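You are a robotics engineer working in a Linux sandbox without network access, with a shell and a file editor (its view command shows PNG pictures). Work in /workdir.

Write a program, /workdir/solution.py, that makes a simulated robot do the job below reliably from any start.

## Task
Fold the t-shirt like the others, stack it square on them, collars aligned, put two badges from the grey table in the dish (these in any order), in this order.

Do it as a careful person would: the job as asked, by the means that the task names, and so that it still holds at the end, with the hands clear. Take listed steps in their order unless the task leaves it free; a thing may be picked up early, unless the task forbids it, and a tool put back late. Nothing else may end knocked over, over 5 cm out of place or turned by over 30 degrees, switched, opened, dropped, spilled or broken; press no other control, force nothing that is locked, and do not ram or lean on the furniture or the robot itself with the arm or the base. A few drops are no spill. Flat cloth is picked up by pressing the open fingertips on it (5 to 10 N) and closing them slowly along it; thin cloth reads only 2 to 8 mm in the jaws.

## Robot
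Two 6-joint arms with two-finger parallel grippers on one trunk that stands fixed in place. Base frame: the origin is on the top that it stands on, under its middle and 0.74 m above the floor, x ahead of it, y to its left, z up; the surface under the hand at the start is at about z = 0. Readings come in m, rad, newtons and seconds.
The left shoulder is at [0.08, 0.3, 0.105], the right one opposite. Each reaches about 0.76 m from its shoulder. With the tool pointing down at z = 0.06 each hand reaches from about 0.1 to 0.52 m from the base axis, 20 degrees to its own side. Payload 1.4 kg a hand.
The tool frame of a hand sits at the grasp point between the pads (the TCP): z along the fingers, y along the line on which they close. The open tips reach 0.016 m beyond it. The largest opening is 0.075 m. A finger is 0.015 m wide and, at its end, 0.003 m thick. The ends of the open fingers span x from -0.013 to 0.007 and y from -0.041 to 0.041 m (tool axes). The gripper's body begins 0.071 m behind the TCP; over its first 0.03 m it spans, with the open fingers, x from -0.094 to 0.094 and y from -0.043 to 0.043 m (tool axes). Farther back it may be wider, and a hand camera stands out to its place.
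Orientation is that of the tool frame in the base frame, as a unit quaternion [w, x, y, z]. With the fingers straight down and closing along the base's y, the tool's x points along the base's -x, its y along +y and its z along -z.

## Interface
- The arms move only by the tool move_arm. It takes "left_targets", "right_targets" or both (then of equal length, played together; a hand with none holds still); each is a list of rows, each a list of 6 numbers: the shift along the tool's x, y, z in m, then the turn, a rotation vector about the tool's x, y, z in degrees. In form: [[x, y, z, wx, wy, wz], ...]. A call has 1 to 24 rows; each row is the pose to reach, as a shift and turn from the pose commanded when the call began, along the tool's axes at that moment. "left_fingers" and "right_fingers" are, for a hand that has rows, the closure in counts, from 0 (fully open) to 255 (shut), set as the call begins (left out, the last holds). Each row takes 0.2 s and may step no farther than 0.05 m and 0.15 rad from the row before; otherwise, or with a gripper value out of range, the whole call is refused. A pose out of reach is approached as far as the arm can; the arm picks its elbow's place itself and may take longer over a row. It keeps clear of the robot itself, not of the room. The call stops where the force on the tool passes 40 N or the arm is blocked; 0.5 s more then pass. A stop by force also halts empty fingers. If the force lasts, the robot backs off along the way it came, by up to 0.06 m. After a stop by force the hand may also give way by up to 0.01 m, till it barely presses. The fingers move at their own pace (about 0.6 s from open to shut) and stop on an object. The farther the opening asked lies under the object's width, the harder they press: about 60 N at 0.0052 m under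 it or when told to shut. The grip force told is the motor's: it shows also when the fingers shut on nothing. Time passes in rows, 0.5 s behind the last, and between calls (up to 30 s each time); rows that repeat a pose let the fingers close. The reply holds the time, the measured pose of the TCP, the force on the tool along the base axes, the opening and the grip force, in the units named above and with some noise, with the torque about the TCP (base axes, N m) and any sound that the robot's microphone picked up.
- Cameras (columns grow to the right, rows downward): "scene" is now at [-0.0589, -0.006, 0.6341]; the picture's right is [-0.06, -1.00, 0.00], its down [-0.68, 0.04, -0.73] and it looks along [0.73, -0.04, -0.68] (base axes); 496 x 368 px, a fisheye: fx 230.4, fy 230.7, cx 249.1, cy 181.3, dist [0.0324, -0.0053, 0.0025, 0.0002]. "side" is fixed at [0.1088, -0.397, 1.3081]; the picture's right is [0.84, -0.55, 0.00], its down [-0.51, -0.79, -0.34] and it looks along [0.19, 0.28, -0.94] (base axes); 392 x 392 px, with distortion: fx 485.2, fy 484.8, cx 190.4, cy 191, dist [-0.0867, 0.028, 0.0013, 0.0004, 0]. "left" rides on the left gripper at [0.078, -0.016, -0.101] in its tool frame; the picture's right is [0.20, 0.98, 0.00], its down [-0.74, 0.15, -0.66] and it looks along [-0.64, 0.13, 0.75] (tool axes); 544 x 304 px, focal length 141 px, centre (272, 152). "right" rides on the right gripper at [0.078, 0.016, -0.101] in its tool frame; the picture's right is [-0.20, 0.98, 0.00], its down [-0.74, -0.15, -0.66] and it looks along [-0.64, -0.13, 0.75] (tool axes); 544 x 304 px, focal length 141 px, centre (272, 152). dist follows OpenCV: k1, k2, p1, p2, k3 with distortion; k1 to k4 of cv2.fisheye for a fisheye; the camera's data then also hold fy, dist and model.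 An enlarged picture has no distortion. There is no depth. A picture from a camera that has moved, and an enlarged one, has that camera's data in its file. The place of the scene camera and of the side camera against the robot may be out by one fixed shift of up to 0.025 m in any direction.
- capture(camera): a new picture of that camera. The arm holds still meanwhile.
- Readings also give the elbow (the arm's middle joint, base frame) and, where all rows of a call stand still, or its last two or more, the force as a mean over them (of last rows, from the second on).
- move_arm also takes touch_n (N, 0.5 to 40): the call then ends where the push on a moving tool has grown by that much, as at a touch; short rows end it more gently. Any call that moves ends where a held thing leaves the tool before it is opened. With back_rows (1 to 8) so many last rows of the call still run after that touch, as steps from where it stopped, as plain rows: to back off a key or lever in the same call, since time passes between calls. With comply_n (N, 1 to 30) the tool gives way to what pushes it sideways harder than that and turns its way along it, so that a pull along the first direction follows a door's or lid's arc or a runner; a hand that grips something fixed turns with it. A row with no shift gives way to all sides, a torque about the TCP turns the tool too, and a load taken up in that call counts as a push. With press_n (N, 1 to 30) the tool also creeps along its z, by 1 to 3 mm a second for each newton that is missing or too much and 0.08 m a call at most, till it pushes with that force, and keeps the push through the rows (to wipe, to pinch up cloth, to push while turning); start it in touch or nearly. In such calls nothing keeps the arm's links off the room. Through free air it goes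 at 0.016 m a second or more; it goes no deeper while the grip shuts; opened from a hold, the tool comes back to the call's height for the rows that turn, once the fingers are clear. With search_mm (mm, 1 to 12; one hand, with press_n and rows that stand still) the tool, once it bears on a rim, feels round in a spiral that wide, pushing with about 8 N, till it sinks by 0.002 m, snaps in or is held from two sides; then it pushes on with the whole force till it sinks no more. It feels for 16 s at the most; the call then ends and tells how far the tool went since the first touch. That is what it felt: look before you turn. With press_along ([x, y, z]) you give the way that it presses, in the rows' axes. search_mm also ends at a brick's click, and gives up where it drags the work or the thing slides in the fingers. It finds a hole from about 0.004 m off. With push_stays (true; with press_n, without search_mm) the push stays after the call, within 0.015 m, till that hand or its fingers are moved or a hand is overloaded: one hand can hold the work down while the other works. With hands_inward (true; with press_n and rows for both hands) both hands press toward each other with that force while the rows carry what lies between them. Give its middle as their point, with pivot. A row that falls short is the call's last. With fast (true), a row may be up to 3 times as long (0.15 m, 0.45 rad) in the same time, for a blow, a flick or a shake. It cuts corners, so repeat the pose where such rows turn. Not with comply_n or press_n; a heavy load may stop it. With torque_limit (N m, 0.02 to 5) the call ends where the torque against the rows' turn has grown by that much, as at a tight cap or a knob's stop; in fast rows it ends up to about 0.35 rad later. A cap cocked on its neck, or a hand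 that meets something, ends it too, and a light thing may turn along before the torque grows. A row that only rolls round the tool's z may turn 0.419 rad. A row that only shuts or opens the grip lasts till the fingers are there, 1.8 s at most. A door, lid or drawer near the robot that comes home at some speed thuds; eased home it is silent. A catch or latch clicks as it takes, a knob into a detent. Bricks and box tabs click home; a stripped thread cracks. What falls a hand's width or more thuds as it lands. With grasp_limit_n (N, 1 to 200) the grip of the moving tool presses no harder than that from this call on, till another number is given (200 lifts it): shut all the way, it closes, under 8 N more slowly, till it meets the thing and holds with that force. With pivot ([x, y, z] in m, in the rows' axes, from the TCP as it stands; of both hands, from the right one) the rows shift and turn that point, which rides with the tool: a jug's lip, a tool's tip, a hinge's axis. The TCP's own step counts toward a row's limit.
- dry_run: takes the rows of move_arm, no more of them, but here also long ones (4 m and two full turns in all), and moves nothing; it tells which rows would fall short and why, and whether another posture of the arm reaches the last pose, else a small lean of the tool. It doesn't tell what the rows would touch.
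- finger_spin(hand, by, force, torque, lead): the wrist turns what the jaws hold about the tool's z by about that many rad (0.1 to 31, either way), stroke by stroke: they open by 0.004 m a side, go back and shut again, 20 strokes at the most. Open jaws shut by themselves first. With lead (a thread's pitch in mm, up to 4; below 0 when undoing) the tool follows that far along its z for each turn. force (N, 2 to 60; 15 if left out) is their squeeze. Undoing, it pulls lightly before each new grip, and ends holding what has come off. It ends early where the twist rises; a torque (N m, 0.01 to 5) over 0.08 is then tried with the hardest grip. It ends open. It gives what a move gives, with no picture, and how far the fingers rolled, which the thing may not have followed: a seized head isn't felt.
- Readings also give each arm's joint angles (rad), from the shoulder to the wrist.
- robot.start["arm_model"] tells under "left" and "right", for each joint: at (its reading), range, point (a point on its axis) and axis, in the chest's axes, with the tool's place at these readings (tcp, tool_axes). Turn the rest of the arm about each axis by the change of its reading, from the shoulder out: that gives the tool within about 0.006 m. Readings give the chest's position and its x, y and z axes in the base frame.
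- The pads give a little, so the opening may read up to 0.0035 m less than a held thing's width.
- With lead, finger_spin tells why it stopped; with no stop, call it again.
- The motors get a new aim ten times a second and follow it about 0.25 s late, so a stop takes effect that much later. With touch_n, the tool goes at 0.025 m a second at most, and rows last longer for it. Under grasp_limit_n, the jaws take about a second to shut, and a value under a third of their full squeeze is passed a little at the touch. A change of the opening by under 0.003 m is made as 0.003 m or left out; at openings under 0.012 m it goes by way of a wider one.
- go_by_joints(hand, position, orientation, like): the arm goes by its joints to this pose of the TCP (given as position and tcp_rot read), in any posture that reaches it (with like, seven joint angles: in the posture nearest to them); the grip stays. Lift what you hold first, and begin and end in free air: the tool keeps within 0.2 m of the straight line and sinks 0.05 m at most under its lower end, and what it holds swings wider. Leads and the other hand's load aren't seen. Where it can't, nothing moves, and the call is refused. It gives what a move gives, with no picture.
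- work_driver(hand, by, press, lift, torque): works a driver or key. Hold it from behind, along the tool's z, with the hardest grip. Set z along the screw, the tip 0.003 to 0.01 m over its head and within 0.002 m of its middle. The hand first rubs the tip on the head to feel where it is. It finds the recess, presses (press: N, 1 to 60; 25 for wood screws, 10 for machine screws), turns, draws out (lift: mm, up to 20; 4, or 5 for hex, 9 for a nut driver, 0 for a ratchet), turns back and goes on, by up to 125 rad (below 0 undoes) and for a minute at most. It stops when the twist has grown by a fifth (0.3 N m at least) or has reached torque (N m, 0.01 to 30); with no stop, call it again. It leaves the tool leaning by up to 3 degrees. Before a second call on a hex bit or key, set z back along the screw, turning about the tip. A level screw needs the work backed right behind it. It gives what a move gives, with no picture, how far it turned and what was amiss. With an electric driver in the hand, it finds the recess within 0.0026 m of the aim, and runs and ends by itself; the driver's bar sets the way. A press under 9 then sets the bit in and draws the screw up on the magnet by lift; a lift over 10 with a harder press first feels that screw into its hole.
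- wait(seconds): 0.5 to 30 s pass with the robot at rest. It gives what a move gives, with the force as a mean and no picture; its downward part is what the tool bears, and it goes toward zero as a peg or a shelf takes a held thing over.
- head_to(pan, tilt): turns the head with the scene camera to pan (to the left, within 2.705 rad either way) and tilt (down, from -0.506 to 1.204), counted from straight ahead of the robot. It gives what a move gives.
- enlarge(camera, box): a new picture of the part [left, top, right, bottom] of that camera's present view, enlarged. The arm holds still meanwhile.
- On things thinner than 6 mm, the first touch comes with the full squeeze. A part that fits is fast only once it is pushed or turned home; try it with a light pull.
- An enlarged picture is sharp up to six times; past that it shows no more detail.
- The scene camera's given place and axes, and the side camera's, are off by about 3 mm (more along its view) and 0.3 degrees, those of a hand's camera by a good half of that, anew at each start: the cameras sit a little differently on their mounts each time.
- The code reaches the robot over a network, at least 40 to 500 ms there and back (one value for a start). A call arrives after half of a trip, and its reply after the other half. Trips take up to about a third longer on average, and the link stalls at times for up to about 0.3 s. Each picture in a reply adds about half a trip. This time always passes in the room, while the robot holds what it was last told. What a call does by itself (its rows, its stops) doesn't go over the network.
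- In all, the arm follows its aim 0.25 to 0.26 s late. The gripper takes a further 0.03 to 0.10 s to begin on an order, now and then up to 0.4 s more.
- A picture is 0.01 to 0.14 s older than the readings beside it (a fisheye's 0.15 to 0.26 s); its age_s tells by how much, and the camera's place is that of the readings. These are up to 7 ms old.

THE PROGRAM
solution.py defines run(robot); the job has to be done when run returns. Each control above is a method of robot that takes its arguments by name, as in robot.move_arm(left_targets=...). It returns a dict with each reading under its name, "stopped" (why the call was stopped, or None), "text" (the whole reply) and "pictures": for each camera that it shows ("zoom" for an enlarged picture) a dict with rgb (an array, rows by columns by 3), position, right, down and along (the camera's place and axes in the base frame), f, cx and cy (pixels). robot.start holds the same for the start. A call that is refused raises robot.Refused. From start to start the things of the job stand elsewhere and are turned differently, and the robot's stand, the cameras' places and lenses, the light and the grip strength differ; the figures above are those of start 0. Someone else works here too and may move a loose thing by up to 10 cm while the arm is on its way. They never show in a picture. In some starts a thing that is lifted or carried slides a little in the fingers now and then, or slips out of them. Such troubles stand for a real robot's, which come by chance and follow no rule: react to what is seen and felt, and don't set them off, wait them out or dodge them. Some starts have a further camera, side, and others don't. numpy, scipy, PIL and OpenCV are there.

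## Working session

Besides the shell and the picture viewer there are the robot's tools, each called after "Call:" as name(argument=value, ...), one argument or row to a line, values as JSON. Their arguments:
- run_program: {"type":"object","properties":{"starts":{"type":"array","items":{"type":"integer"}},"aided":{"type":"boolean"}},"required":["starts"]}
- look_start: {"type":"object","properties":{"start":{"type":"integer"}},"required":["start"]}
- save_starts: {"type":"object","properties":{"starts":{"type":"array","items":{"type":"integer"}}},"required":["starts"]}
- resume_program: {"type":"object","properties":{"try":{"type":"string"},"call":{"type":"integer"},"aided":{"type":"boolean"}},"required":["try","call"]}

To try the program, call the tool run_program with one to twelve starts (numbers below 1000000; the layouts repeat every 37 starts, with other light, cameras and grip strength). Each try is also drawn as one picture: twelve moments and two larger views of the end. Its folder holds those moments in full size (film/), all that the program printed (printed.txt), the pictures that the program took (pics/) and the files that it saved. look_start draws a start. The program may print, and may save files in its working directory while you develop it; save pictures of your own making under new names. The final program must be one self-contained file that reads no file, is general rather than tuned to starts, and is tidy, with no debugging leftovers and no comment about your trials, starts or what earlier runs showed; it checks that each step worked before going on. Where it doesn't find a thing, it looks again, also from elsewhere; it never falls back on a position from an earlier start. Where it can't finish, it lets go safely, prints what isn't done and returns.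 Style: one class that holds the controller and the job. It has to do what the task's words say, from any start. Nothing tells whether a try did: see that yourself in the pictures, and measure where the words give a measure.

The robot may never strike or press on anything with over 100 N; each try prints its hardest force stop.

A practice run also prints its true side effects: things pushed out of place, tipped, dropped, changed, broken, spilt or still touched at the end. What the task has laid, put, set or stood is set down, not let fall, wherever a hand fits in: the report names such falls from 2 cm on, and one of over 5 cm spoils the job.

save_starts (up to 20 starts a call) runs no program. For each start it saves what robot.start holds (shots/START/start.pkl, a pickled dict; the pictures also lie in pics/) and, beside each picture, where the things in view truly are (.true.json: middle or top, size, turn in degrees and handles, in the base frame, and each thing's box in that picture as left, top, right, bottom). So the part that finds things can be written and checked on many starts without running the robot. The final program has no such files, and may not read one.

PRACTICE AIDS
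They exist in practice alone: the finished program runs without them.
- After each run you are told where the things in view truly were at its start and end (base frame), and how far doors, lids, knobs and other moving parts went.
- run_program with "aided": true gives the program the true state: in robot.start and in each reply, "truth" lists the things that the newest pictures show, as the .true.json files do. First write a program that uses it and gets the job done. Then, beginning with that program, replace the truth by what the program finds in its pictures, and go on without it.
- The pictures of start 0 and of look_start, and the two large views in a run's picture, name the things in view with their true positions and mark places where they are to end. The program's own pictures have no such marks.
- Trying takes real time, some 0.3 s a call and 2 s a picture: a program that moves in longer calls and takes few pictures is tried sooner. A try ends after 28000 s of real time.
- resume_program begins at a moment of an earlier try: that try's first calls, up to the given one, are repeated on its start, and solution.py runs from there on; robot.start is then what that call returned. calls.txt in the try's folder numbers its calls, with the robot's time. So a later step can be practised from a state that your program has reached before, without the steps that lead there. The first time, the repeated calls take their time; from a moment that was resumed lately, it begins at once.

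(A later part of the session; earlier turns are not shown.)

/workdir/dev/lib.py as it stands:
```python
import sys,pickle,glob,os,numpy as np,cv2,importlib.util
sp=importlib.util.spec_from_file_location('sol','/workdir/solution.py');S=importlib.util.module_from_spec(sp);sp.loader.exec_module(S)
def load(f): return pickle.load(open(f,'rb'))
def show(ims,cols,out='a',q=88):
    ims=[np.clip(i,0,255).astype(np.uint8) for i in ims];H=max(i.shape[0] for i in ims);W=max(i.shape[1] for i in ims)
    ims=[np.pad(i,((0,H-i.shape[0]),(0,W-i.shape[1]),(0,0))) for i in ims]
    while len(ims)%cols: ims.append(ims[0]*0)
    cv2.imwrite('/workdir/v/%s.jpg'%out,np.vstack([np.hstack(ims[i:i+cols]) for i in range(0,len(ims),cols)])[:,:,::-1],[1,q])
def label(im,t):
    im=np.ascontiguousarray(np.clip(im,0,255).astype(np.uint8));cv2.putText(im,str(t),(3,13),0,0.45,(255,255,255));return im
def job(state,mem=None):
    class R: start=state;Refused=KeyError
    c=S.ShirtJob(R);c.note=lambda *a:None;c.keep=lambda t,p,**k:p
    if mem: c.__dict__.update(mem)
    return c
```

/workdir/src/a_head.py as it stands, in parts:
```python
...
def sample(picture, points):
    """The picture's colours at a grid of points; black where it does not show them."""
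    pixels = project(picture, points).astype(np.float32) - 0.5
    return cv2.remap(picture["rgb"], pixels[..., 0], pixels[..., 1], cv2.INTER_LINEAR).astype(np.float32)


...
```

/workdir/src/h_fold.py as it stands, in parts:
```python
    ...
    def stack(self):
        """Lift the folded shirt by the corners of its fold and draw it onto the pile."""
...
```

Call:
run_program(
  starts=[1,4,8,9,10,11,12,13,14,25,27,29],
  aided=true,
)

```text
start 1: the program ran to its end; ended at 650 s after 368 calls; force stops 0; side effects: none; picture: runs/052_start1/film.png
truly, at the start (base frame, m): yellow t-shirt middle [0.327, 0.207, 0.022], its own corners (two of the hem, then the upper outer ends) [[0.366, 0.247, 0.003], [0.325, 0.2, 0.002], [0.274, 0.253, 0.001], [0.409, 0.115, 0.001]], the middle of its top edge [0.296, 0.158, 0.002], 21% lying open; badge middle [0.219, -0.21, 0.008], turned 29.0 degrees; badge dish top [0.24, -0.051, 0.004], turned -53.0 degrees; badge middle [0.348, -0.262, 0.008], turned 105.0 degrees; dish middle [0.24, -0.051, 0.015], turned -53.0 degrees; folded yellow t-shirt middle [0.286, 0.646, 0.052], turned 63.0 degrees; folded yellow t-shirt middle [0.281, 0.64, 0.031], turned 64.0 degrees; folded yellow t-shirt middle [0.289, 0.643, 0.01], turned 62.0 degrees
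truly, at the end (base frame, m): yellow t-shirt middle [0.248, 0.033, 0.008], its own corners (two of the hem, then the upper outer ends) [[0.416, 0.233, 0.013], [0.233, 0.216, 0.02], [0.167, -0.1, 0.001], [0.375, -0.053, 0.001]], the middle of its top edge [0.183, -0.038, 0.001], 63% lying open; badge middle [0.239, -0.042, 0.022], turned -155.0 degrees; badge dish top [0.237, -0.057, 0.014], turned -58.0 degrees; badge middle [0.249, -0.088, 0.02], turned 21.0 degrees; folded yellow t-shirt middle [0.286, 0.646, 0.052], turned 63.0 degrees; folded yellow t-shirt middle [0.281, 0.64, 0.031], turned 64.0 degrees; folded yellow t-shirt middle [0.289, 0.643, 0.01], turned 62.0 degrees; dish middle [0.237, -0.058, 0.025], turned -58.0 degrees
fold_and_stack: the shirt could not be laid flat
Not done: the shirt is not folded and stacked.

start 4: the program ran to its end; ended at 420 s after 284 calls; force stops 0; side effects: none; picture: runs/052_start4/film.png
truly, at the start (base frame, m): yellow t-shirt middle [0.37, 0.205, 0.022], its own corners (two of the hem, then the upper outer ends) [[0.417, 0.235, 0.003], [0.367, 0.199, 0.002], [0.329, 0.262, 0.001], [0.428, 0.097, 0.002]], the middle of its top edge [0.329, 0.164, 0.002], 22% lying open; badge middle [0.48, -0.273, 0.008], turned -92.0 degrees; badge dish top [0.318, -0.099, 0.004], turned -15.0 degrees; badge middle [0.515, -0.119, 0.008], turned -73.0 degrees; folded yellow t-shirt middle [0.366, 0.505, 0.052], turned 120.0 degrees; folded yellow t-shirt middle [0.364, 0.503, 0.031], turned 121.0 degrees; dish middle [0.318, -0.099, 0.015], turned -15.0 degrees; folded yellow t-shirt middle [0.366, 0.511, 0.01], turned 118.0 degrees
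truly, at the end (base frame, m): yellow t-shirt middle [0.389, 0.518, 0.072], its own corners (two of the hem, then the upper outer ends) [[0.311, 0.452, 0.067], [0.373, 0.579, 0.078], [0.347, 0.543, 0.079], [0.424, 0.419, 0.042]], the middle of its top edge [0.262, 0.489, 0.059], 34% lying open; badge middle [0.312, -0.093, 0.012], turned 58.0 degrees; badge dish top [0.303, -0.089, 0.004], turned -24.0 degrees; badge middle [0.281, -0.047, 0.02], turned -114.0 degrees; folded yellow t-shirt middle [0.386, 0.503, 0.052], turned 111.0 degrees; folded yellow t-shirt middle [0.382, 0.502, 0.031], turned 113.0 degrees; folded yellow t-shirt middle [0.385, 0.503, 0.01], turned 113.0 degrees

start 8: the program ran to its end; ended at 431 s after 337 calls; force stops 0; side effects: none; picture: runs/052_start8/film.png
truly, at the start (base frame, m): yellow t-shirt middle [0.32, 0.222, 0.022], its own corners (two of the hem, then the upper outer ends) [[0.362, 0.259, 0.003], [0.317, 0.216, 0.002], [0.271, 0.273, 0.001], [0.393, 0.124, 0.001]], the middle of its top edge [0.285, 0.176, 0.002], 22% lying open; badge middle [0.502, -0.307, 0.008], turned 70.0 degrees; badge dish top [0.258, -0.238, 0.004], turned -45.0 degrees; badge middle [0.451, 0.037, 0.008], turned 4.0 degrees; dish middle [0.258, -0.238, 0.015], turned -45.0 degrees; folded yellow t-shirt middle [0.368, 0.592, 0.031], turned 108.0 degrees; folded yellow t-shirt middle [0.373, 0.599, 0.052], turned 107.0 degrees; folded yellow t-shirt middle [0.371, 0.597, 0.01], turned 105.0 degrees
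truly, at the end (base frame, m): yellow t-shirt middle [0.35, 0.025, 0.016], its own corners (two of the hem, then the upper outer ends) [[0.279, -0.043, 0.013], [0.322, 0.082, 0.008], [0.308, 0.095, 0.026], [0.408, -0.124, 0.001]], the middle of its top edge [0.282, 0.007, 0.027], 37% lying open; badge middle [0.285, -0.256, 0.012], turned 57.0 degrees; badge dish top [0.264, -0.237, 0.004], turned -39.0 degrees; badge middle [0.246, -0.231, 0.012], turned 55.0 degrees; folded yellow t-shirt middle [0.373, 0.599, 0.052], turned 107.0 degrees; folded yellow t-shirt middle [0.368, 0.592, 0.031], turned 108.0 degrees; folded yellow t-shirt middle [0.371, 0.597, 0.01], turned 105.0 degrees; dish middle [0.264, -0.237, 0.015], turned -39.0 degrees
fold_and_stack: the shirt's print does not show
Not done: the shirt is not folded and stacked.

start 9: the program ran to its end; ended at 597 s after 396 calls; force stops 0; side effects: none; picture: runs/052_start9/film.png
truly, at the start (base frame, m): yellow t-shirt middle [0.399, -0.103, 0.022], its own corners (two of the hem, then the upper outer ends) [[0.452, -0.084, 0.003], [0.395, -0.108, 0.002], [0.372, -0.038, 0.001], [0.432, -0.221, 0.002]], the middle of its top edge [0.35, -0.133, 0.002], 22% lying open; badge middle [0.154, -0.676, 0.008], turned 17.0 degrees; badge dish top [0.039, -0.483, 0.004], turned 168.0 degrees; badge middle [0.428, -0.451, 0.008], turned -17.0 degrees; folded yellow t-shirt middle [0.4, 0.265, 0.052], turned 58.0 degrees; folded yellow t-shirt middle [0.395, 0.26, 0.031], turned 59.0 degrees; folded yellow t-shirt middle [0.403, 0.262, 0.01], turned 57.0 degrees; dish middle [0.039, -0.483, 0.015], turned 168.0 degrees
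truly, at the end (base frame, m): yellow t-shirt middle [0.423, 0.255, 0.079], its own corners (two of the hem, then the upper outer ends) [[0.423, 0.291, 0.068], [0.42, 0.269, 0.082], [0.36, 0.298, 0.077], [0.415, 0.286, 0.091]], the middle of its top edge [0.31, 0.298, 0.067], 28% lying open; badge middle [0.056, -0.494, 0.012], turned -104.0 degrees; badge dish top [0.039, -0.483, 0.004], turned 168.0 degrees; badge middle [0.005, -0.49, 0.012], turned -107.0 degrees; folded yellow t-shirt middle [0.417, 0.255, 0.052], turned 57.0 degrees; folded yellow t-shirt middle [0.418, 0.257, 0.031], turned 57.0 degrees; folded yellow t-shirt middle [0.42, 0.257, 0.01], turned 57.0 degrees; dish middle [0.039, -0.483, 0.015], turned 168.0 degrees

start 10: the program ran to its end; ended at 438 s after 286 calls; force stops 0; side effects: none; picture: runs/052_start10/film.png
truly, at the start (base frame, m): yellow t-shirt middle [0.312, 0.162, 0.022], its own corners (two of the hem, then the upper outer ends) [[0.365, 0.178, 0.003], [0.307, 0.157, 0.002], [0.288, 0.228, 0.001], [0.339, 0.042, 0.001]], the middle of its top edge [0.261, 0.134, 0.002], 22% lying open; badge middle [0.229, -0.097, 0.008], turned 83.0 degrees; badge dish top [0.419, -0.101, 0.004], turned -177.0 degrees; badge middle [0.396, -0.242, 0.008], turned 30.0 degrees; dish middle [0.419, -0.101, 0.015], turned -177.0 degrees; folded yellow t-shirt middle [0.338, 0.585, 0.052], turned 109.0 degrees; folded yellow t-shirt middle [0.334, 0.58, 0.031], turned 111.0 degrees; folded yellow t-shirt middle [0.337, 0.586, 0.01], turned 108.0 degrees
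truly, at the end (base frame, m): yellow t-shirt middle [0.332, 0.595, 0.076], its own corners (two of the hem, then the upper outer ends) [[0.265, 0.544, 0.067], [0.236, 0.616, 0.072], [0.221, 0.642, 0.053], [0.319, 0.568, 0.067]], the middle of its top edge [0.244, 0.539, 0.065], 31% lying open; badge middle [0.379, -0.125, 0.012], turned 83.0 degrees; badge dish top [0.41, -0.111, 0.004], turned 178.0 degrees; badge middle [0.428, -0.12, 0.012], turned 85.0 degrees; folded yellow t-shirt middle [0.341, 0.587, 0.052], turned 105.0 degrees; folded yellow t-shirt middle [0.334, 0.583, 0.031], turned 106.0 degrees; folded yellow t-shirt middle [0.337, 0.584, 0.01], turned 106.0 degrees

start 11: the program ran to its end; ended at 385 s after 266 calls; force stops 0; side effects: none; picture: runs/052_start11/film.png
truly, at the start (base frame, m): yellow t-shirt middle [0.321, 0.074, 0.022], its own corners (two of the hem, then the upper outer ends) [[0.362, 0.112, 0.003], [0.319, 0.067, 0.002], [0.271, 0.123, 0.001], [0.398, -0.022, 0.002]], the middle of its top edge [0.288, 0.027, 0.002], 22% lying open; badge middle [0.391, -0.288, 0.008], turned 145.0 degrees; badge dish top [0.23, -0.363, 0.004], turned -128.0 degrees; badge middle [0.132, -0.134, 0.008], turned 102.0 degrees; folded yellow t-shirt middle [0.34, 0.417, 0.052], turned 105.0 degrees; folded yellow t-shirt middle [0.335, 0.409, 0.031], turned 106.0 degrees; folded yellow t-shirt middle [0.338, 0.414, 0.01], turned 104.0 degrees; dish middle [0.23, -0.363, 0.015], turned -128.0 degrees
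truly, at the end (base frame, m): yellow t-shirt middle [0.351, 0.414, 0.078], its own corners (two of the hem, then the upper outer ends) [[0.265, 0.319, 0.073], [0.287, 0.436, 0.076], [0.31, 0.432, 0.078], [0.381, 0.318, 0.085]], the middle of its top edge [0.239, 0.405, 0.064], 27% lying open; badge middle [0.219, -0.368, 0.012], turned 146.0 degrees; badge dish top [0.23, -0.353, 0.004], turned -126.0 degrees; badge middle [0.243, -0.325, 0.012], turned -81.0 degrees; folded yellow t-shirt middle [0.342, 0.417, 0.052], turned 100.0 degrees; folded yellow t-shirt middle [0.336, 0.407, 0.031], turned 102.0 degrees; folded yellow t-shirt middle [0.34, 0.407, 0.01], turned 101.0 degrees; dish middle [0.23, -0.353, 0.015], turned -126.0 degrees

start 12: the program ran to its end; ended at 262 s after 179 calls; force stops 0; side effects: none; picture: runs/052_start12/film.png
truly, at the start (base frame, m): yellow t-shirt middle [0.301, -0.118, 0.022], its own corners (two of the hem, then the upper outer ends) [[0.356, -0.109, 0.003], [0.296, -0.122, 0.002], [0.286, -0.049, 0.001], [0.312, -0.24, 0.002]], the middle of its top edge [0.247, -0.139, 0.002], 22% lying open; badge middle [0.528, -0.241, 0.008], turned 14.0 degrees; badge dish top [0.079, -0.559, 0.004], turned 53.0 degrees; badge middle [0.442, -0.646, 0.008], turned 17.0 degrees; folded yellow t-shirt middle [0.309, 0.256, 0.052], turned 106.0 degrees; folded yellow t-shirt middle [0.304, 0.249, 0.031], turned 107.0 degrees; folded yellow t-shirt middle [0.307, 0.254, 0.01], turned 104.0 degrees; dish middle [0.079, -0.559, 0.015], turned 53.0 degrees
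truly, at the end (base frame, m): yellow t-shirt middle [0.299, -0.116, 0.02], its own corners (two of the hem, then the upper outer ends) [[0.356, -0.108, 0.002], [0.294, -0.12, 0.002], [0.285, -0.047, 0.001], [0.31, -0.239, 0.001]], the middle of its top edge [0.245, -0.137, 0.002], 22% lying open; badge middle [0.523, -0.233, 0.008], turned -10.0 degrees; badge dish top [0.079, -0.559, 0.004], turned 53.0 degrees; badge middle [0.442, -0.646, 0.008], turned 17.0 degrees; folded yellow t-shirt middle [0.309, 0.233, 0.052], turned 111.0 degrees; folded yellow t-shirt middle [0.3, 0.233, 0.031], turned 109.0 degrees; folded yellow t-shirt middle [0.302, 0.235, 0.01], turned 109.0 degrees; dish middle [0.079, -0.559, 0.015], turned 53.0 degrees
clear_table: the dish and the two badges were not all found
clear_table: the dish and the two badges were not all found
clear_table: the dish and the two badges were not all found
fold_and_stack: the dish and the two badges were not all found
Not done: the shirt is not folded and stacked.
return_dish: the dish and the two badges were not all found
return_dish: the dish and the two badges were not all found
return_dish: the dish and the two badges were not all found
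Not done: the dish is not back in its place.
put_badges: the dish and the two badges were not all found
put_badges: the dish and the two badges were not all found
put_badges: the dish and the two badges were not all found
Not done: the two badges are not in the dish.

start 13: the program ran to its end; ended at 525 s after 356 calls; force stops 0; side effects: none; picture: runs/052_start13/film.png
truly, at the start (base frame, m): yellow t-shirt middle [0.327, 0.248, 0.022], its own corners (two of the hem, then the upper outer ends) [[0.378, 0.27, 0.003], [0.322, 0.243, 0.002], [0.296, 0.311, 0.001], [0.367, 0.132, 0.002]], the middle of its top edge [0.28, 0.215, 0.002], 22% lying open; badge middle [0.489, -0.145, 0.008], turned -15.0 degrees; badge dish top [0.331, 0.026, 0.004], turned -179.0 degrees; badge middle [0.461, 0.058, 0.008], turned 19.0 degrees; dish middle [0.331, 0.026, 0.015], turned -179.0 degrees; folded yellow t-shirt middle [0.37, 0.605, 0.031], turned 93.0 degrees; folded yellow t-shirt middle [0.377, 0.612, 0.052], turned 92.0 degrees; folded yellow t-shirt middle [0.376, 0.613, 0.01], turned 90.0 degrees
truly, at the end (base frame, m): yellow t-shirt middle [0.405, 0.614, 0.075], its own corners (two of the hem, then the upper outer ends) [[0.362, 0.627, 0.081], [0.319, 0.651, 0.066], [0.336, 0.643, 0.083], [0.389, 0.545, 0.075]], the middle of its top edge [0.287, 0.616, 0.064], 28% lying open; badge middle [0.35, 0.028, 0.012], turned 87.0 degrees; badge dish top [0.329, 0.031, 0.004], turned 180.0 degrees; badge middle [0.304, 0.029, 0.012], turned 90.0 degrees; folded yellow t-shirt middle [0.397, 0.598, 0.052], turned 94.0 degrees; folded yellow t-shirt middle [0.383, 0.596, 0.031], turned 93.0 degrees; folded yellow t-shirt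 middle [0.385, 0.596, 0.01], turned 93.0 degrees; dish middle [0.329, 0.031, 0.015], turned 180.0 degrees

start 14: the program ran to its end; ended at 429 s after 274 calls; force stops 0; side effects: badge dish was pushed out of place; picture: runs/052_start14/film.png
truly, at the start (base frame, m): yellow t-shirt middle [0.376, 0.214, 0.022], its own corners (two of the hem, then the upper outer ends) [[0.431, 0.223, 0.003], [0.371, 0.21, 0.002], [0.361, 0.283, 0.001], [0.387, 0.092, 0.002]], the middle of its top edge [0.322, 0.193, 0.002], 22% lying open; badge middle [0.491, -0.153, 0.008], turned -107.0 degrees; badge dish top [0.398, -0.025, 0.004], turned -80.0 degrees; badge middle [0.111, -0.119, 0.008], turned 52.0 degrees; folded yellow t-shirt middle [0.261, 0.529, 0.052], turned 98.0 degrees; folded yellow t-shirt middle [0.254, 0.518, 0.031], turned 99.0 degrees; folded yellow t-shirt middle [0.259, 0.525, 0.01], turned 96.0 degrees; dish middle [0.398, -0.025, 0.015], turned -80.0 degrees
truly, at the end (base frame, m): yellow t-shirt middle [0.332, 0.07, 0.013], its own corners (two of the hem, then the upper outer ends) [[0.317, 0.08, 0.005], [0.29, 0.099, 0.013], [0.324, 0.167, 0.003], [0.36, 0.013, 0.011]], the middle of its top edge [0.194, 0.063, 0.007], 34% lying open; badge middle [0.358, -0.337, 0.008], turned 4.0 degrees; badge dish top [0.344, 0.053, 0.025], turned -70.0 degrees; badge middle [0.416, -0.042, 0.015], turned 138.0 degrees; folded yellow t-shirt middle [0.261, 0.529, 0.052], turned 98.0 degrees; folded yellow t-shirt middle [0.254, 0.518, 0.031], turned 99.0 degrees; folded yellow t-shirt middle [0.259, 0.525, 0.01], turned 96.0 degrees; dish middle [0.344, 0.053, 0.036], turned -70.0 degrees
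fold_and_stack: the shirt is not folded neatly
Not done: the shirt is not folded and stacked.
put_badges: the dish and the two badges were not all found
put_badges: the dish and the two badges were not all found
put_badges: the dish and the two badges were not all found
Not done: the two badges are not in the dish.

start 25: the program ran to its end; ended at 704 s after 393 calls; force stops 0; side effects: none; picture: runs/052_start25/film.png
truly, at the start (base frame, m): yellow t-shirt middle [0.214, -0.187, 0.022], its own corners (two of the hem, then the upper outer ends) [[0.158, -0.194, 0.003], [0.219, -0.183, 0.002], [0.226, -0.256, 0.001], [0.206, -0.064, 0.002]], the middle of its top edge [0.268, -0.168, 0.002], 22% lying open; badge middle [0.338, 0.254, 0.008], turned -133.0 degrees; badge dish top [0.53, 0.221, 0.004], turned 99.0 degrees; badge middle [0.114, 0.078, 0.008], turned 153.0 degrees; folded yellow t-shirt middle [0.274, -0.363, 0.052], turned -78.0 degrees; folded yellow t-shirt middle [0.279, -0.352, 0.031], turned -77.0 degrees; folded yellow t-shirt middle [0.276, -0.359, 0.01], turned -80.0 degrees; dish middle [0.53, 0.221, 0.015], turned 99.0 degrees
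truly, at the end (base frame, m): yellow t-shirt middle [0.399, -0.001, 0.016], its own corners (two of the hem, then the upper outer ends) [[0.354, 0.011, 0.02], [0.384, -0.009, 0.024], [0.385, 0.089, 0.001], [0.395, -0.112, 0.001]], the middle of its top edge [0.271, 0.004, 0.002], 34% lying open; badge middle [0.53, 0.198, 0.012], turned 178.0 degrees; badge dish top [0.525, 0.221, 0.004], turned 92.0 degrees; badge middle [0.495, 0.243, 0.02], turned -178.0 degrees; folded yellow t-shirt middle [0.274, -0.363, 0.052], turned -78.0 degrees; folded yellow t-shirt middle [0.279, -0.352, 0.031], turned -77.0 degrees; folded yellow t-shirt middle [0.276, -0.359, 0.01], turned -80.0 degrees
fold_and_stack: the shirt is not folded neatly
Not done: the shirt is not folded and stacked.
put_badges: the dish and the two badges were not all found
put_badges: the dish and the two badges were not all found
put_badges: the dish and the two badges were not all found
Not done: the two badges are not in the dish.

start 27: the program ran to its end; ended at 378 s after 244 calls; force stops 0; side effects: none; picture: runs/052_start27/film.png
truly, at the start (base frame, m): yellow t-shirt middle [0.38, -0.082, 0.022], its own corners (two of the hem, then the upper outer ends) [[0.435, -0.073, 0.003], [0.375, -0.086, 0.002], [0.366, -0.013, 0.001], [0.391, -0.204, 0.001]], the middle of its top edge [0.326, -0.103, 0.002], 22% lying open; badge middle [0.471, -0.35, 0.008], turned 2.0 degrees; badge dish top [0.086, -0.507, 0.004], turned -146.0 degrees; badge middle [0.49, -0.513, 0.008], turned 94.0 degrees; dish middle [0.086, -0.507, 0.015], turned -146.0 degrees; folded yellow t-shirt middle [0.277, 0.16, 0.052], turned 122.0 degrees; folded yellow t-shirt middle [0.276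, 0.157, 0.031], turned 124.0 degrees; folded yellow t-shirt middle [0.277, 0.165, 0.01], turned 121.0 degrees
truly, at the end (base frame, m): yellow t-shirt middle [0.402, -0.038, 0.015], its own corners (two of the hem, then the upper outer ends) [[0.424, -0.024, 0.011], [0.338, -0.023, 0.014], [0.372, -0.01, 0.005], [0.455, -0.112, 0.021]], the middle of its top edge [0.284, -0.036, 0.005], 31% lying open; badge middle [0.1, -0.456, 0.012], turned 122.0 degrees; badge dish top [0.081, -0.498, 0.004], turned -147.0 degrees; badge middle [0.07, -0.471, 0.026], turned -49.0 degrees; folded yellow t-shirt middle [0.293, 0.15, 0.052], turned 116.0 degrees; dish middle [0.081, -0.498, 0.015], turned -147.0 degrees; folded yellow t-shirt middle [0.285, 0.155, 0.031], turned 116.0 degrees; folded yellow t-shirt middle [0.285, 0.156, 0.01], turned 115.0 degrees
fold_and_stack: the shirt is not folded neatly
Not done: the shirt is not folded and stacked.

start 29: the program ran to its end; ended at 474 s after 346 calls; force stops 0; side effects: none; picture: runs/052_start29/film.png
truly, at the start (base frame, m): yellow t-shirt middle [0.389, 0.013, 0.022], its own corners (two of the hem, then the upper outer ends) [[0.439, 0.038, 0.003], [0.385, 0.007, 0.002], [0.355, 0.074, 0.001], [0.436, -0.101, 0.002]], the middle of its top edge [0.344, -0.023, 0.002], 22% lying open; badge middle [0.455, -0.296, 0.008], turned -87.0 degrees; badge dish top [0.196, -0.462, 0.004], turned 126.0 degrees; badge middle [0.375, -0.188, 0.008], turned -173.0 degrees; folded yellow t-shirt middle [0.28, 0.27, 0.052], turned 61.0 degrees; folded yellow t-shirt middle [0.276, 0.264, 0.031], turned 62.0 degrees; folded yellow t-shirt middle [0.284, 0.267, 0.01], turned 60.0 degrees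; dish middle [0.196, -0.462, 0.015], turned 126.0 degrees
truly, at the end (base frame, m): yellow t-shirt middle [0.298, -0.027, 0.009], its own corners (two of the hem, then the upper outer ends) [[0.218, -0.174, 0.035], [0.414, -0.248, 0.005], [0.521, 0.077, 0.009], [0.139, 0.107, 0.015]], the middle of its top edge [0.303, 0.004, 0.002], 66% lying open; badge middle [0.179, -0.444, 0.012], turned -144.0 degrees; badge dish top [0.196, -0.462, 0.004], turned 126.0 degrees; badge middle [0.21, -0.482, 0.012], turned -144.0 degrees; folded yellow t-shirt middle [0.279, 0.27, 0.052], turned 59.0 degrees; folded yellow t-shirt middle [0.274, 0.265, 0.031], turned 60.0 degrees; dish middle [0.196, -0.462, 0.015], turned 126.0 degrees; folded yellow t-shirt middle [0.282, 0.267, 0.01], turned 58.0 degrees
fold_and_stack: the shirt could not be laid flat
Not done: the shirt is not folded and stacked.
```

```bash
cd /workdir; for s in 1 4 8 9 10 11 13 14 25 27 29; do echo "== $s: $(grep -E 'pair.*True|trouble|unfolded' runs/052_start$s/log.txt | sed -E 's/.*\] ([a-z ]+) True.*/\1/; s/.*trouble.*/TROUBLE/; s/.*\] unfolded/UNF/' | tr '\n' ',')"; grep -E "package|stacked|strip" runs/052_start$s/log.txt | uniq -f3 | cut -c1-150 | awk '!s[$4 $5 $2]++' | head -5; done; cat dev/pick.py
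```

```text
== 1: TROUBLE,new left,new right,new left,new right,side,side,new left,hem,side,new left,side,
== 4: new left,new right,hem,UNF 131,
[  250| 1075|177] strip [0.349, -0.034, 0.0] -0.13 0.383 0.172 177
[  274| 1194|192] package [0.358, -0.06, -0.1] 0.234 0.216 fill 0.919 bulge 0.012 letters 0.12 0.0 -0.132 0.003 0.003 [[0.38, -0.06, 0.01], [0.39, -0.
[  306| 1237|206] package [0.357, -0.06, -0.12] 0.233 0.217 fill 0.919 bulge 0.012 letters 0.12 0.0 -0.115 0.003 0.003 [[0.38, -0.06, 0.01], [0.39, -0
[  329| 1389|222] stacked 0.0 [-0.01, 0.007, 0.004] [0.41, 0.23, -0.273] [(0.409, 0.234, -0.3), (0.405, 0.233, -0.28), (0.409, 0.23, -0.3)] [[0.32, 0.
== 8: new left,new right,new left,new right,side,side,hem,UNF 196,
[  350| 1627|267] strip [0.331, 0.02, 0.0] 0.19 0.388 0.215 267
== 9: new left,new right,side,side,side,new left,side,hem,UNF 210,
[  374| 1716|256] strip [0.369, -0.026, 0.0] 0.15 0.391 0.169 256
[  400| 1818|271] package [0.384, -0.033, 0.06] 0.221 0.18 fill 0.976 bulge 0.004 letters 0.131 -0.011 -0.007 0.003 0.003 [[0.41, 0.01, 0.0], [0.4, -0
[  472| 1901|314] package [0.384, -0.033, 0.06] 0.221 0.18 fill 0.975 bulge 0.004 letters 0.131 -0.011 -0.012 0.003 0.004 [[0.41, 0.01, 0.0], [0.4, -0
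[  502| 2038|330] stacked 0.0 [-0.008, -0.001, 0.084] [0.388, 0.225, 0.138] [(0.382, 0.225, 0.09), (0.38, 0.222, 0.1), (0.387, 0.222, 0.1)] [[0.37, 0.
== 10: new left,hem,UNF 114,
[  226|  933|160] strip [0.355, -0.014, 0.0] -0.05 0.4 0.165 160
[  252| 1063|175] package [0.364, -0.009, -0.05] 0.218 0.181 fill 0.984 bulge 0.002 letters 0.128 -0.0 0.082 0.003 0.003 [[0.32, -0.03, 0.01], [0.38, 
[  300| 1122|198] package [0.364, -0.009, -0.07] 0.218 0.182 fill 0.983 bulge 0.003 letters 0.128 0.0 0.102 0.003 0.003 [[0.32, -0.03, 0.01], [0.38, -
[  325| 1278|214] stacked 0.0 [-0.012, -0.012, 0.11] [0.404, 0.244, -0.103] [(0.401, 0.249, -0.14), (0.397, 0.247, -0.12), (0.403, 0.242, -0.14)] [[0.
== 11: new left,hem,UNF 114,
[  228|  905|160] strip [0.327, -0.033, 0.0] 0.0 0.418 0.169 160
[  247|  998|175] package [0.374, -0.025, 0.04] 0.22 0.186 fill 0.969 bulge 0.01 letters 0.122 0.009 -0.016 0.003 0.003 [[0.37, -0.02, 0.01], [0.33, 0
[  275| 1031|189] package [0.373, -0.025, 0.04] 0.221 0.186 fill 0.969 bulge 0.01 letters 0.122 0.009 -0.015 0.003 0.003 [[0.37, -0.02, 0.01], [0.33, 
[  300| 1192|205] stacked 0.0 [-0.003, 0.002, -0.002] [0.373, 0.243, 0.121] [(0.367, 0.239, 0.09), (0.363, 0.233, 0.12), (0.369, 0.243, 0.09)] [[0.29,
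== 13: new left,new right,side,hem,UNF 160,
[  300| 1414|216] strip [0.332, 0.085, 0.0] 0.04 0.371 0.173 216
[  315| 1471|226] strip [0.301, 0.089, 0.0] -0.02 0.371 0.174 226
[  335| 1560|242] package [0.306, 0.095, -0.02] 0.22 0.184 fill 0.949 bulge 0.021 letters 0.121 0.002 -0.058 0.003 0.003 [[0.33, 0.12, 0.0], [0.32, 0.
[  372| 1606|259] package [0.306, 0.096, -0.02] 0.219 0.184 fill 0.949 bulge 0.019 letters 0.121 0.002 -0.058 0.003 0.003 [[0.33, 0.12, 0.0], [0.32, 0
[  395| 1731|275] stacked 0.0 [-0.003, -0.002, 0.079] [0.386, 0.325, 0.101] [(0.377, 0.326, 0.03), (0.373, 0.324, 0.07), (0.384, 0.322, 0.07)] [[0.35,
== 14: new left,new right,hem,UNF 133,
[  286| 1199|179] strip [0.324, -0.004, 0.0] -0.09 0.406 0.174 179
[  314| 1319|194] package [0.365, -0.005, -0.16] 0.216 0.242 fill 0.938 bulge 0.004 letters 0.116 0.003 0.02 0.003 0.002 [[0.36, 0.0, 0.01], [0.34, 0.
== 25: new left,hem,new left,new right,hem,side,new right,new left,hem,UNF 239,
[  517| 2175|285] strip [0.345, -0.026, 0.0] 0.05 0.414 0.184 285
[  548| 2284|300] package [0.381, -0.004, 0.28] 0.221 0.24 fill 0.912 bulge 0.012 letters 0.124 0.011 -0.2 0.003 0.003 [[0.35, -0.01, 0.02], [0.38, 0.
== 27: new left,hem,UNF 82,
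[  214|  970|134] strip [0.38, -0.078, 0.0] -0.1 0.396 0.194 134
[  229| 1025|144] strip [0.358, -0.076, 0.0] -0.1 0.403 0.194 144
[  254| 1139|158] package [0.39, -0.047, 0.19] 0.211 0.248 fill 0.897 bulge 0.013 letters 0.121 0.021 -0.302 0.002 0.003 [[0.42, -0.02, 0.01], [0.34, 
== 29: new left,new right,hem,side,new left,hem,side,new left,hem,side,new left,side,
#!/usr/bin/env python3
# pick.py out cols run start:k ... : large top views
from lib import *
out,N,run=sys.argv[1],int(sys.argv[2]),sys.argv[3];Z=float(os.environ.get('Z',1.6));ims=[]
for a in sys.argv[4:]:
    s,k=a.split(':');f=glob.glob('/workdir/runs/%s_start%s/k%02d_*.pkl'%(run,s,int(k)))[0]
    pic,st,mem,_=load(f)
    g=np.stack(np.meshgrid(np.arange(0.62,0.08,-0.002/Z),np.arange(mem['middle']+0.3,mem['middle']-0.3,-0.002/Z),indexing='ij'),-1)
    im=S.sample(pic,np.dstack([g,np.full(g.shape[:2],0.004)]));im=np.ascontiguousarray(np.clip(im*(150/max(np.median(im),40)),0,255).astype(np.uint8))
    px=lambda p:(int((mem['middle']+0.3-p[1])/0.002*Z),int((0.62-p[0])/0.002*Z))
    T=[t for t in st.get('truth',[]) if t['name']=='yellow t-shirt']
    if T:
        for k_,p in enumerate(T[0]['own_corners']+[T[0]['neck']]):
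            q=px(np.array(p)*[1,mem['mirror'],1]);cv2.circle(im,q,3,(255,0,0),-1);cv2.putText(im,'0123n'[k_]+' %d'%(p[2]*1000),(q[0]+3,q[1]-3),0,0.4,(255,0,0),1)
    for x in np.arange(0.1,0.62,0.1): cv2.putText(im,'-%.1f'%x,(0,px([x,0])[1]+4),0,0.35,(0,0,0),1)
    ims.append(label(im,a))
show(ims,N,out)
```

```bash
cd /workdir/dev; cat > fv.py <<'E'
# fv.py out run starts... : flat shirt, after hem corners, strip, hanging hem, package, stack
from lib import *
import re
out,run=sys.argv[1:3];ims=[]
def top(f,Z=1.0):
    pic,st,mem,_=load(f)
    g=np.stack(np.meshgrid(np.arange(0.62,0.08,-0.002/Z),np.arange(mem['middle']+0.26,mem['middle']-0.26,-0.002/Z),indexing='ij'),-1)
    im=S.sample(pic,np.dstack([g,np.full(g.shape[:2],0.004)]));return np.clip(im*(150/max(np.median(im),40)),0,255)
for s in sys.argv[3:]:
    d='/workdir/runs/%s_start%s/'%(run,s);log=open(d+'log.txt').read()
    fs=sorted(glob.glob(d+'k*.pkl'),key=lambda f:int(os.path.basename(f)[1:].split('_')[0]))
    sh=[(f,load(f)[1]['time_s']) for f in fs if 'shirt' in f]
    T=lambda key:[float(m) for m in re.findall(r'\[ *(\d+)\|[^\]]*\] '+key,log)]
    near=lambda t:min(sh,key=lambda q:abs(q[1]-t))[0]
    ts=T('unfolded')[-1:]+[t for t in T('profile') if t>=T('unfolded')[-1]][2:4]+T('strip')[-1:]+T('hem -?0')[-1:]+T('package')[-1:]
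    row=[label(top(near(t)),s+' '+os.path.basename(near(t))[:3]) for t in ts]
    st=[f for f in fs if 'stack' in f]
    if st:
        im=load(st[-1])[0]['rgb'];h,w=im.shape[:2];im=im[h//6:-h//6,w//5:-w//5];row.append(cv2.resize(im*(150/max(np.median(im),40)),(260,270),interpolation=cv2.INTER_AREA))
    ims+=(row+[row[0]*0]*7)[:7]
show(ims,7,out)
E
python3 fv.py a 052 4 8 9 10 11; python3 fv.py b 052 13 14 25 27
```

```text
(no output)
```

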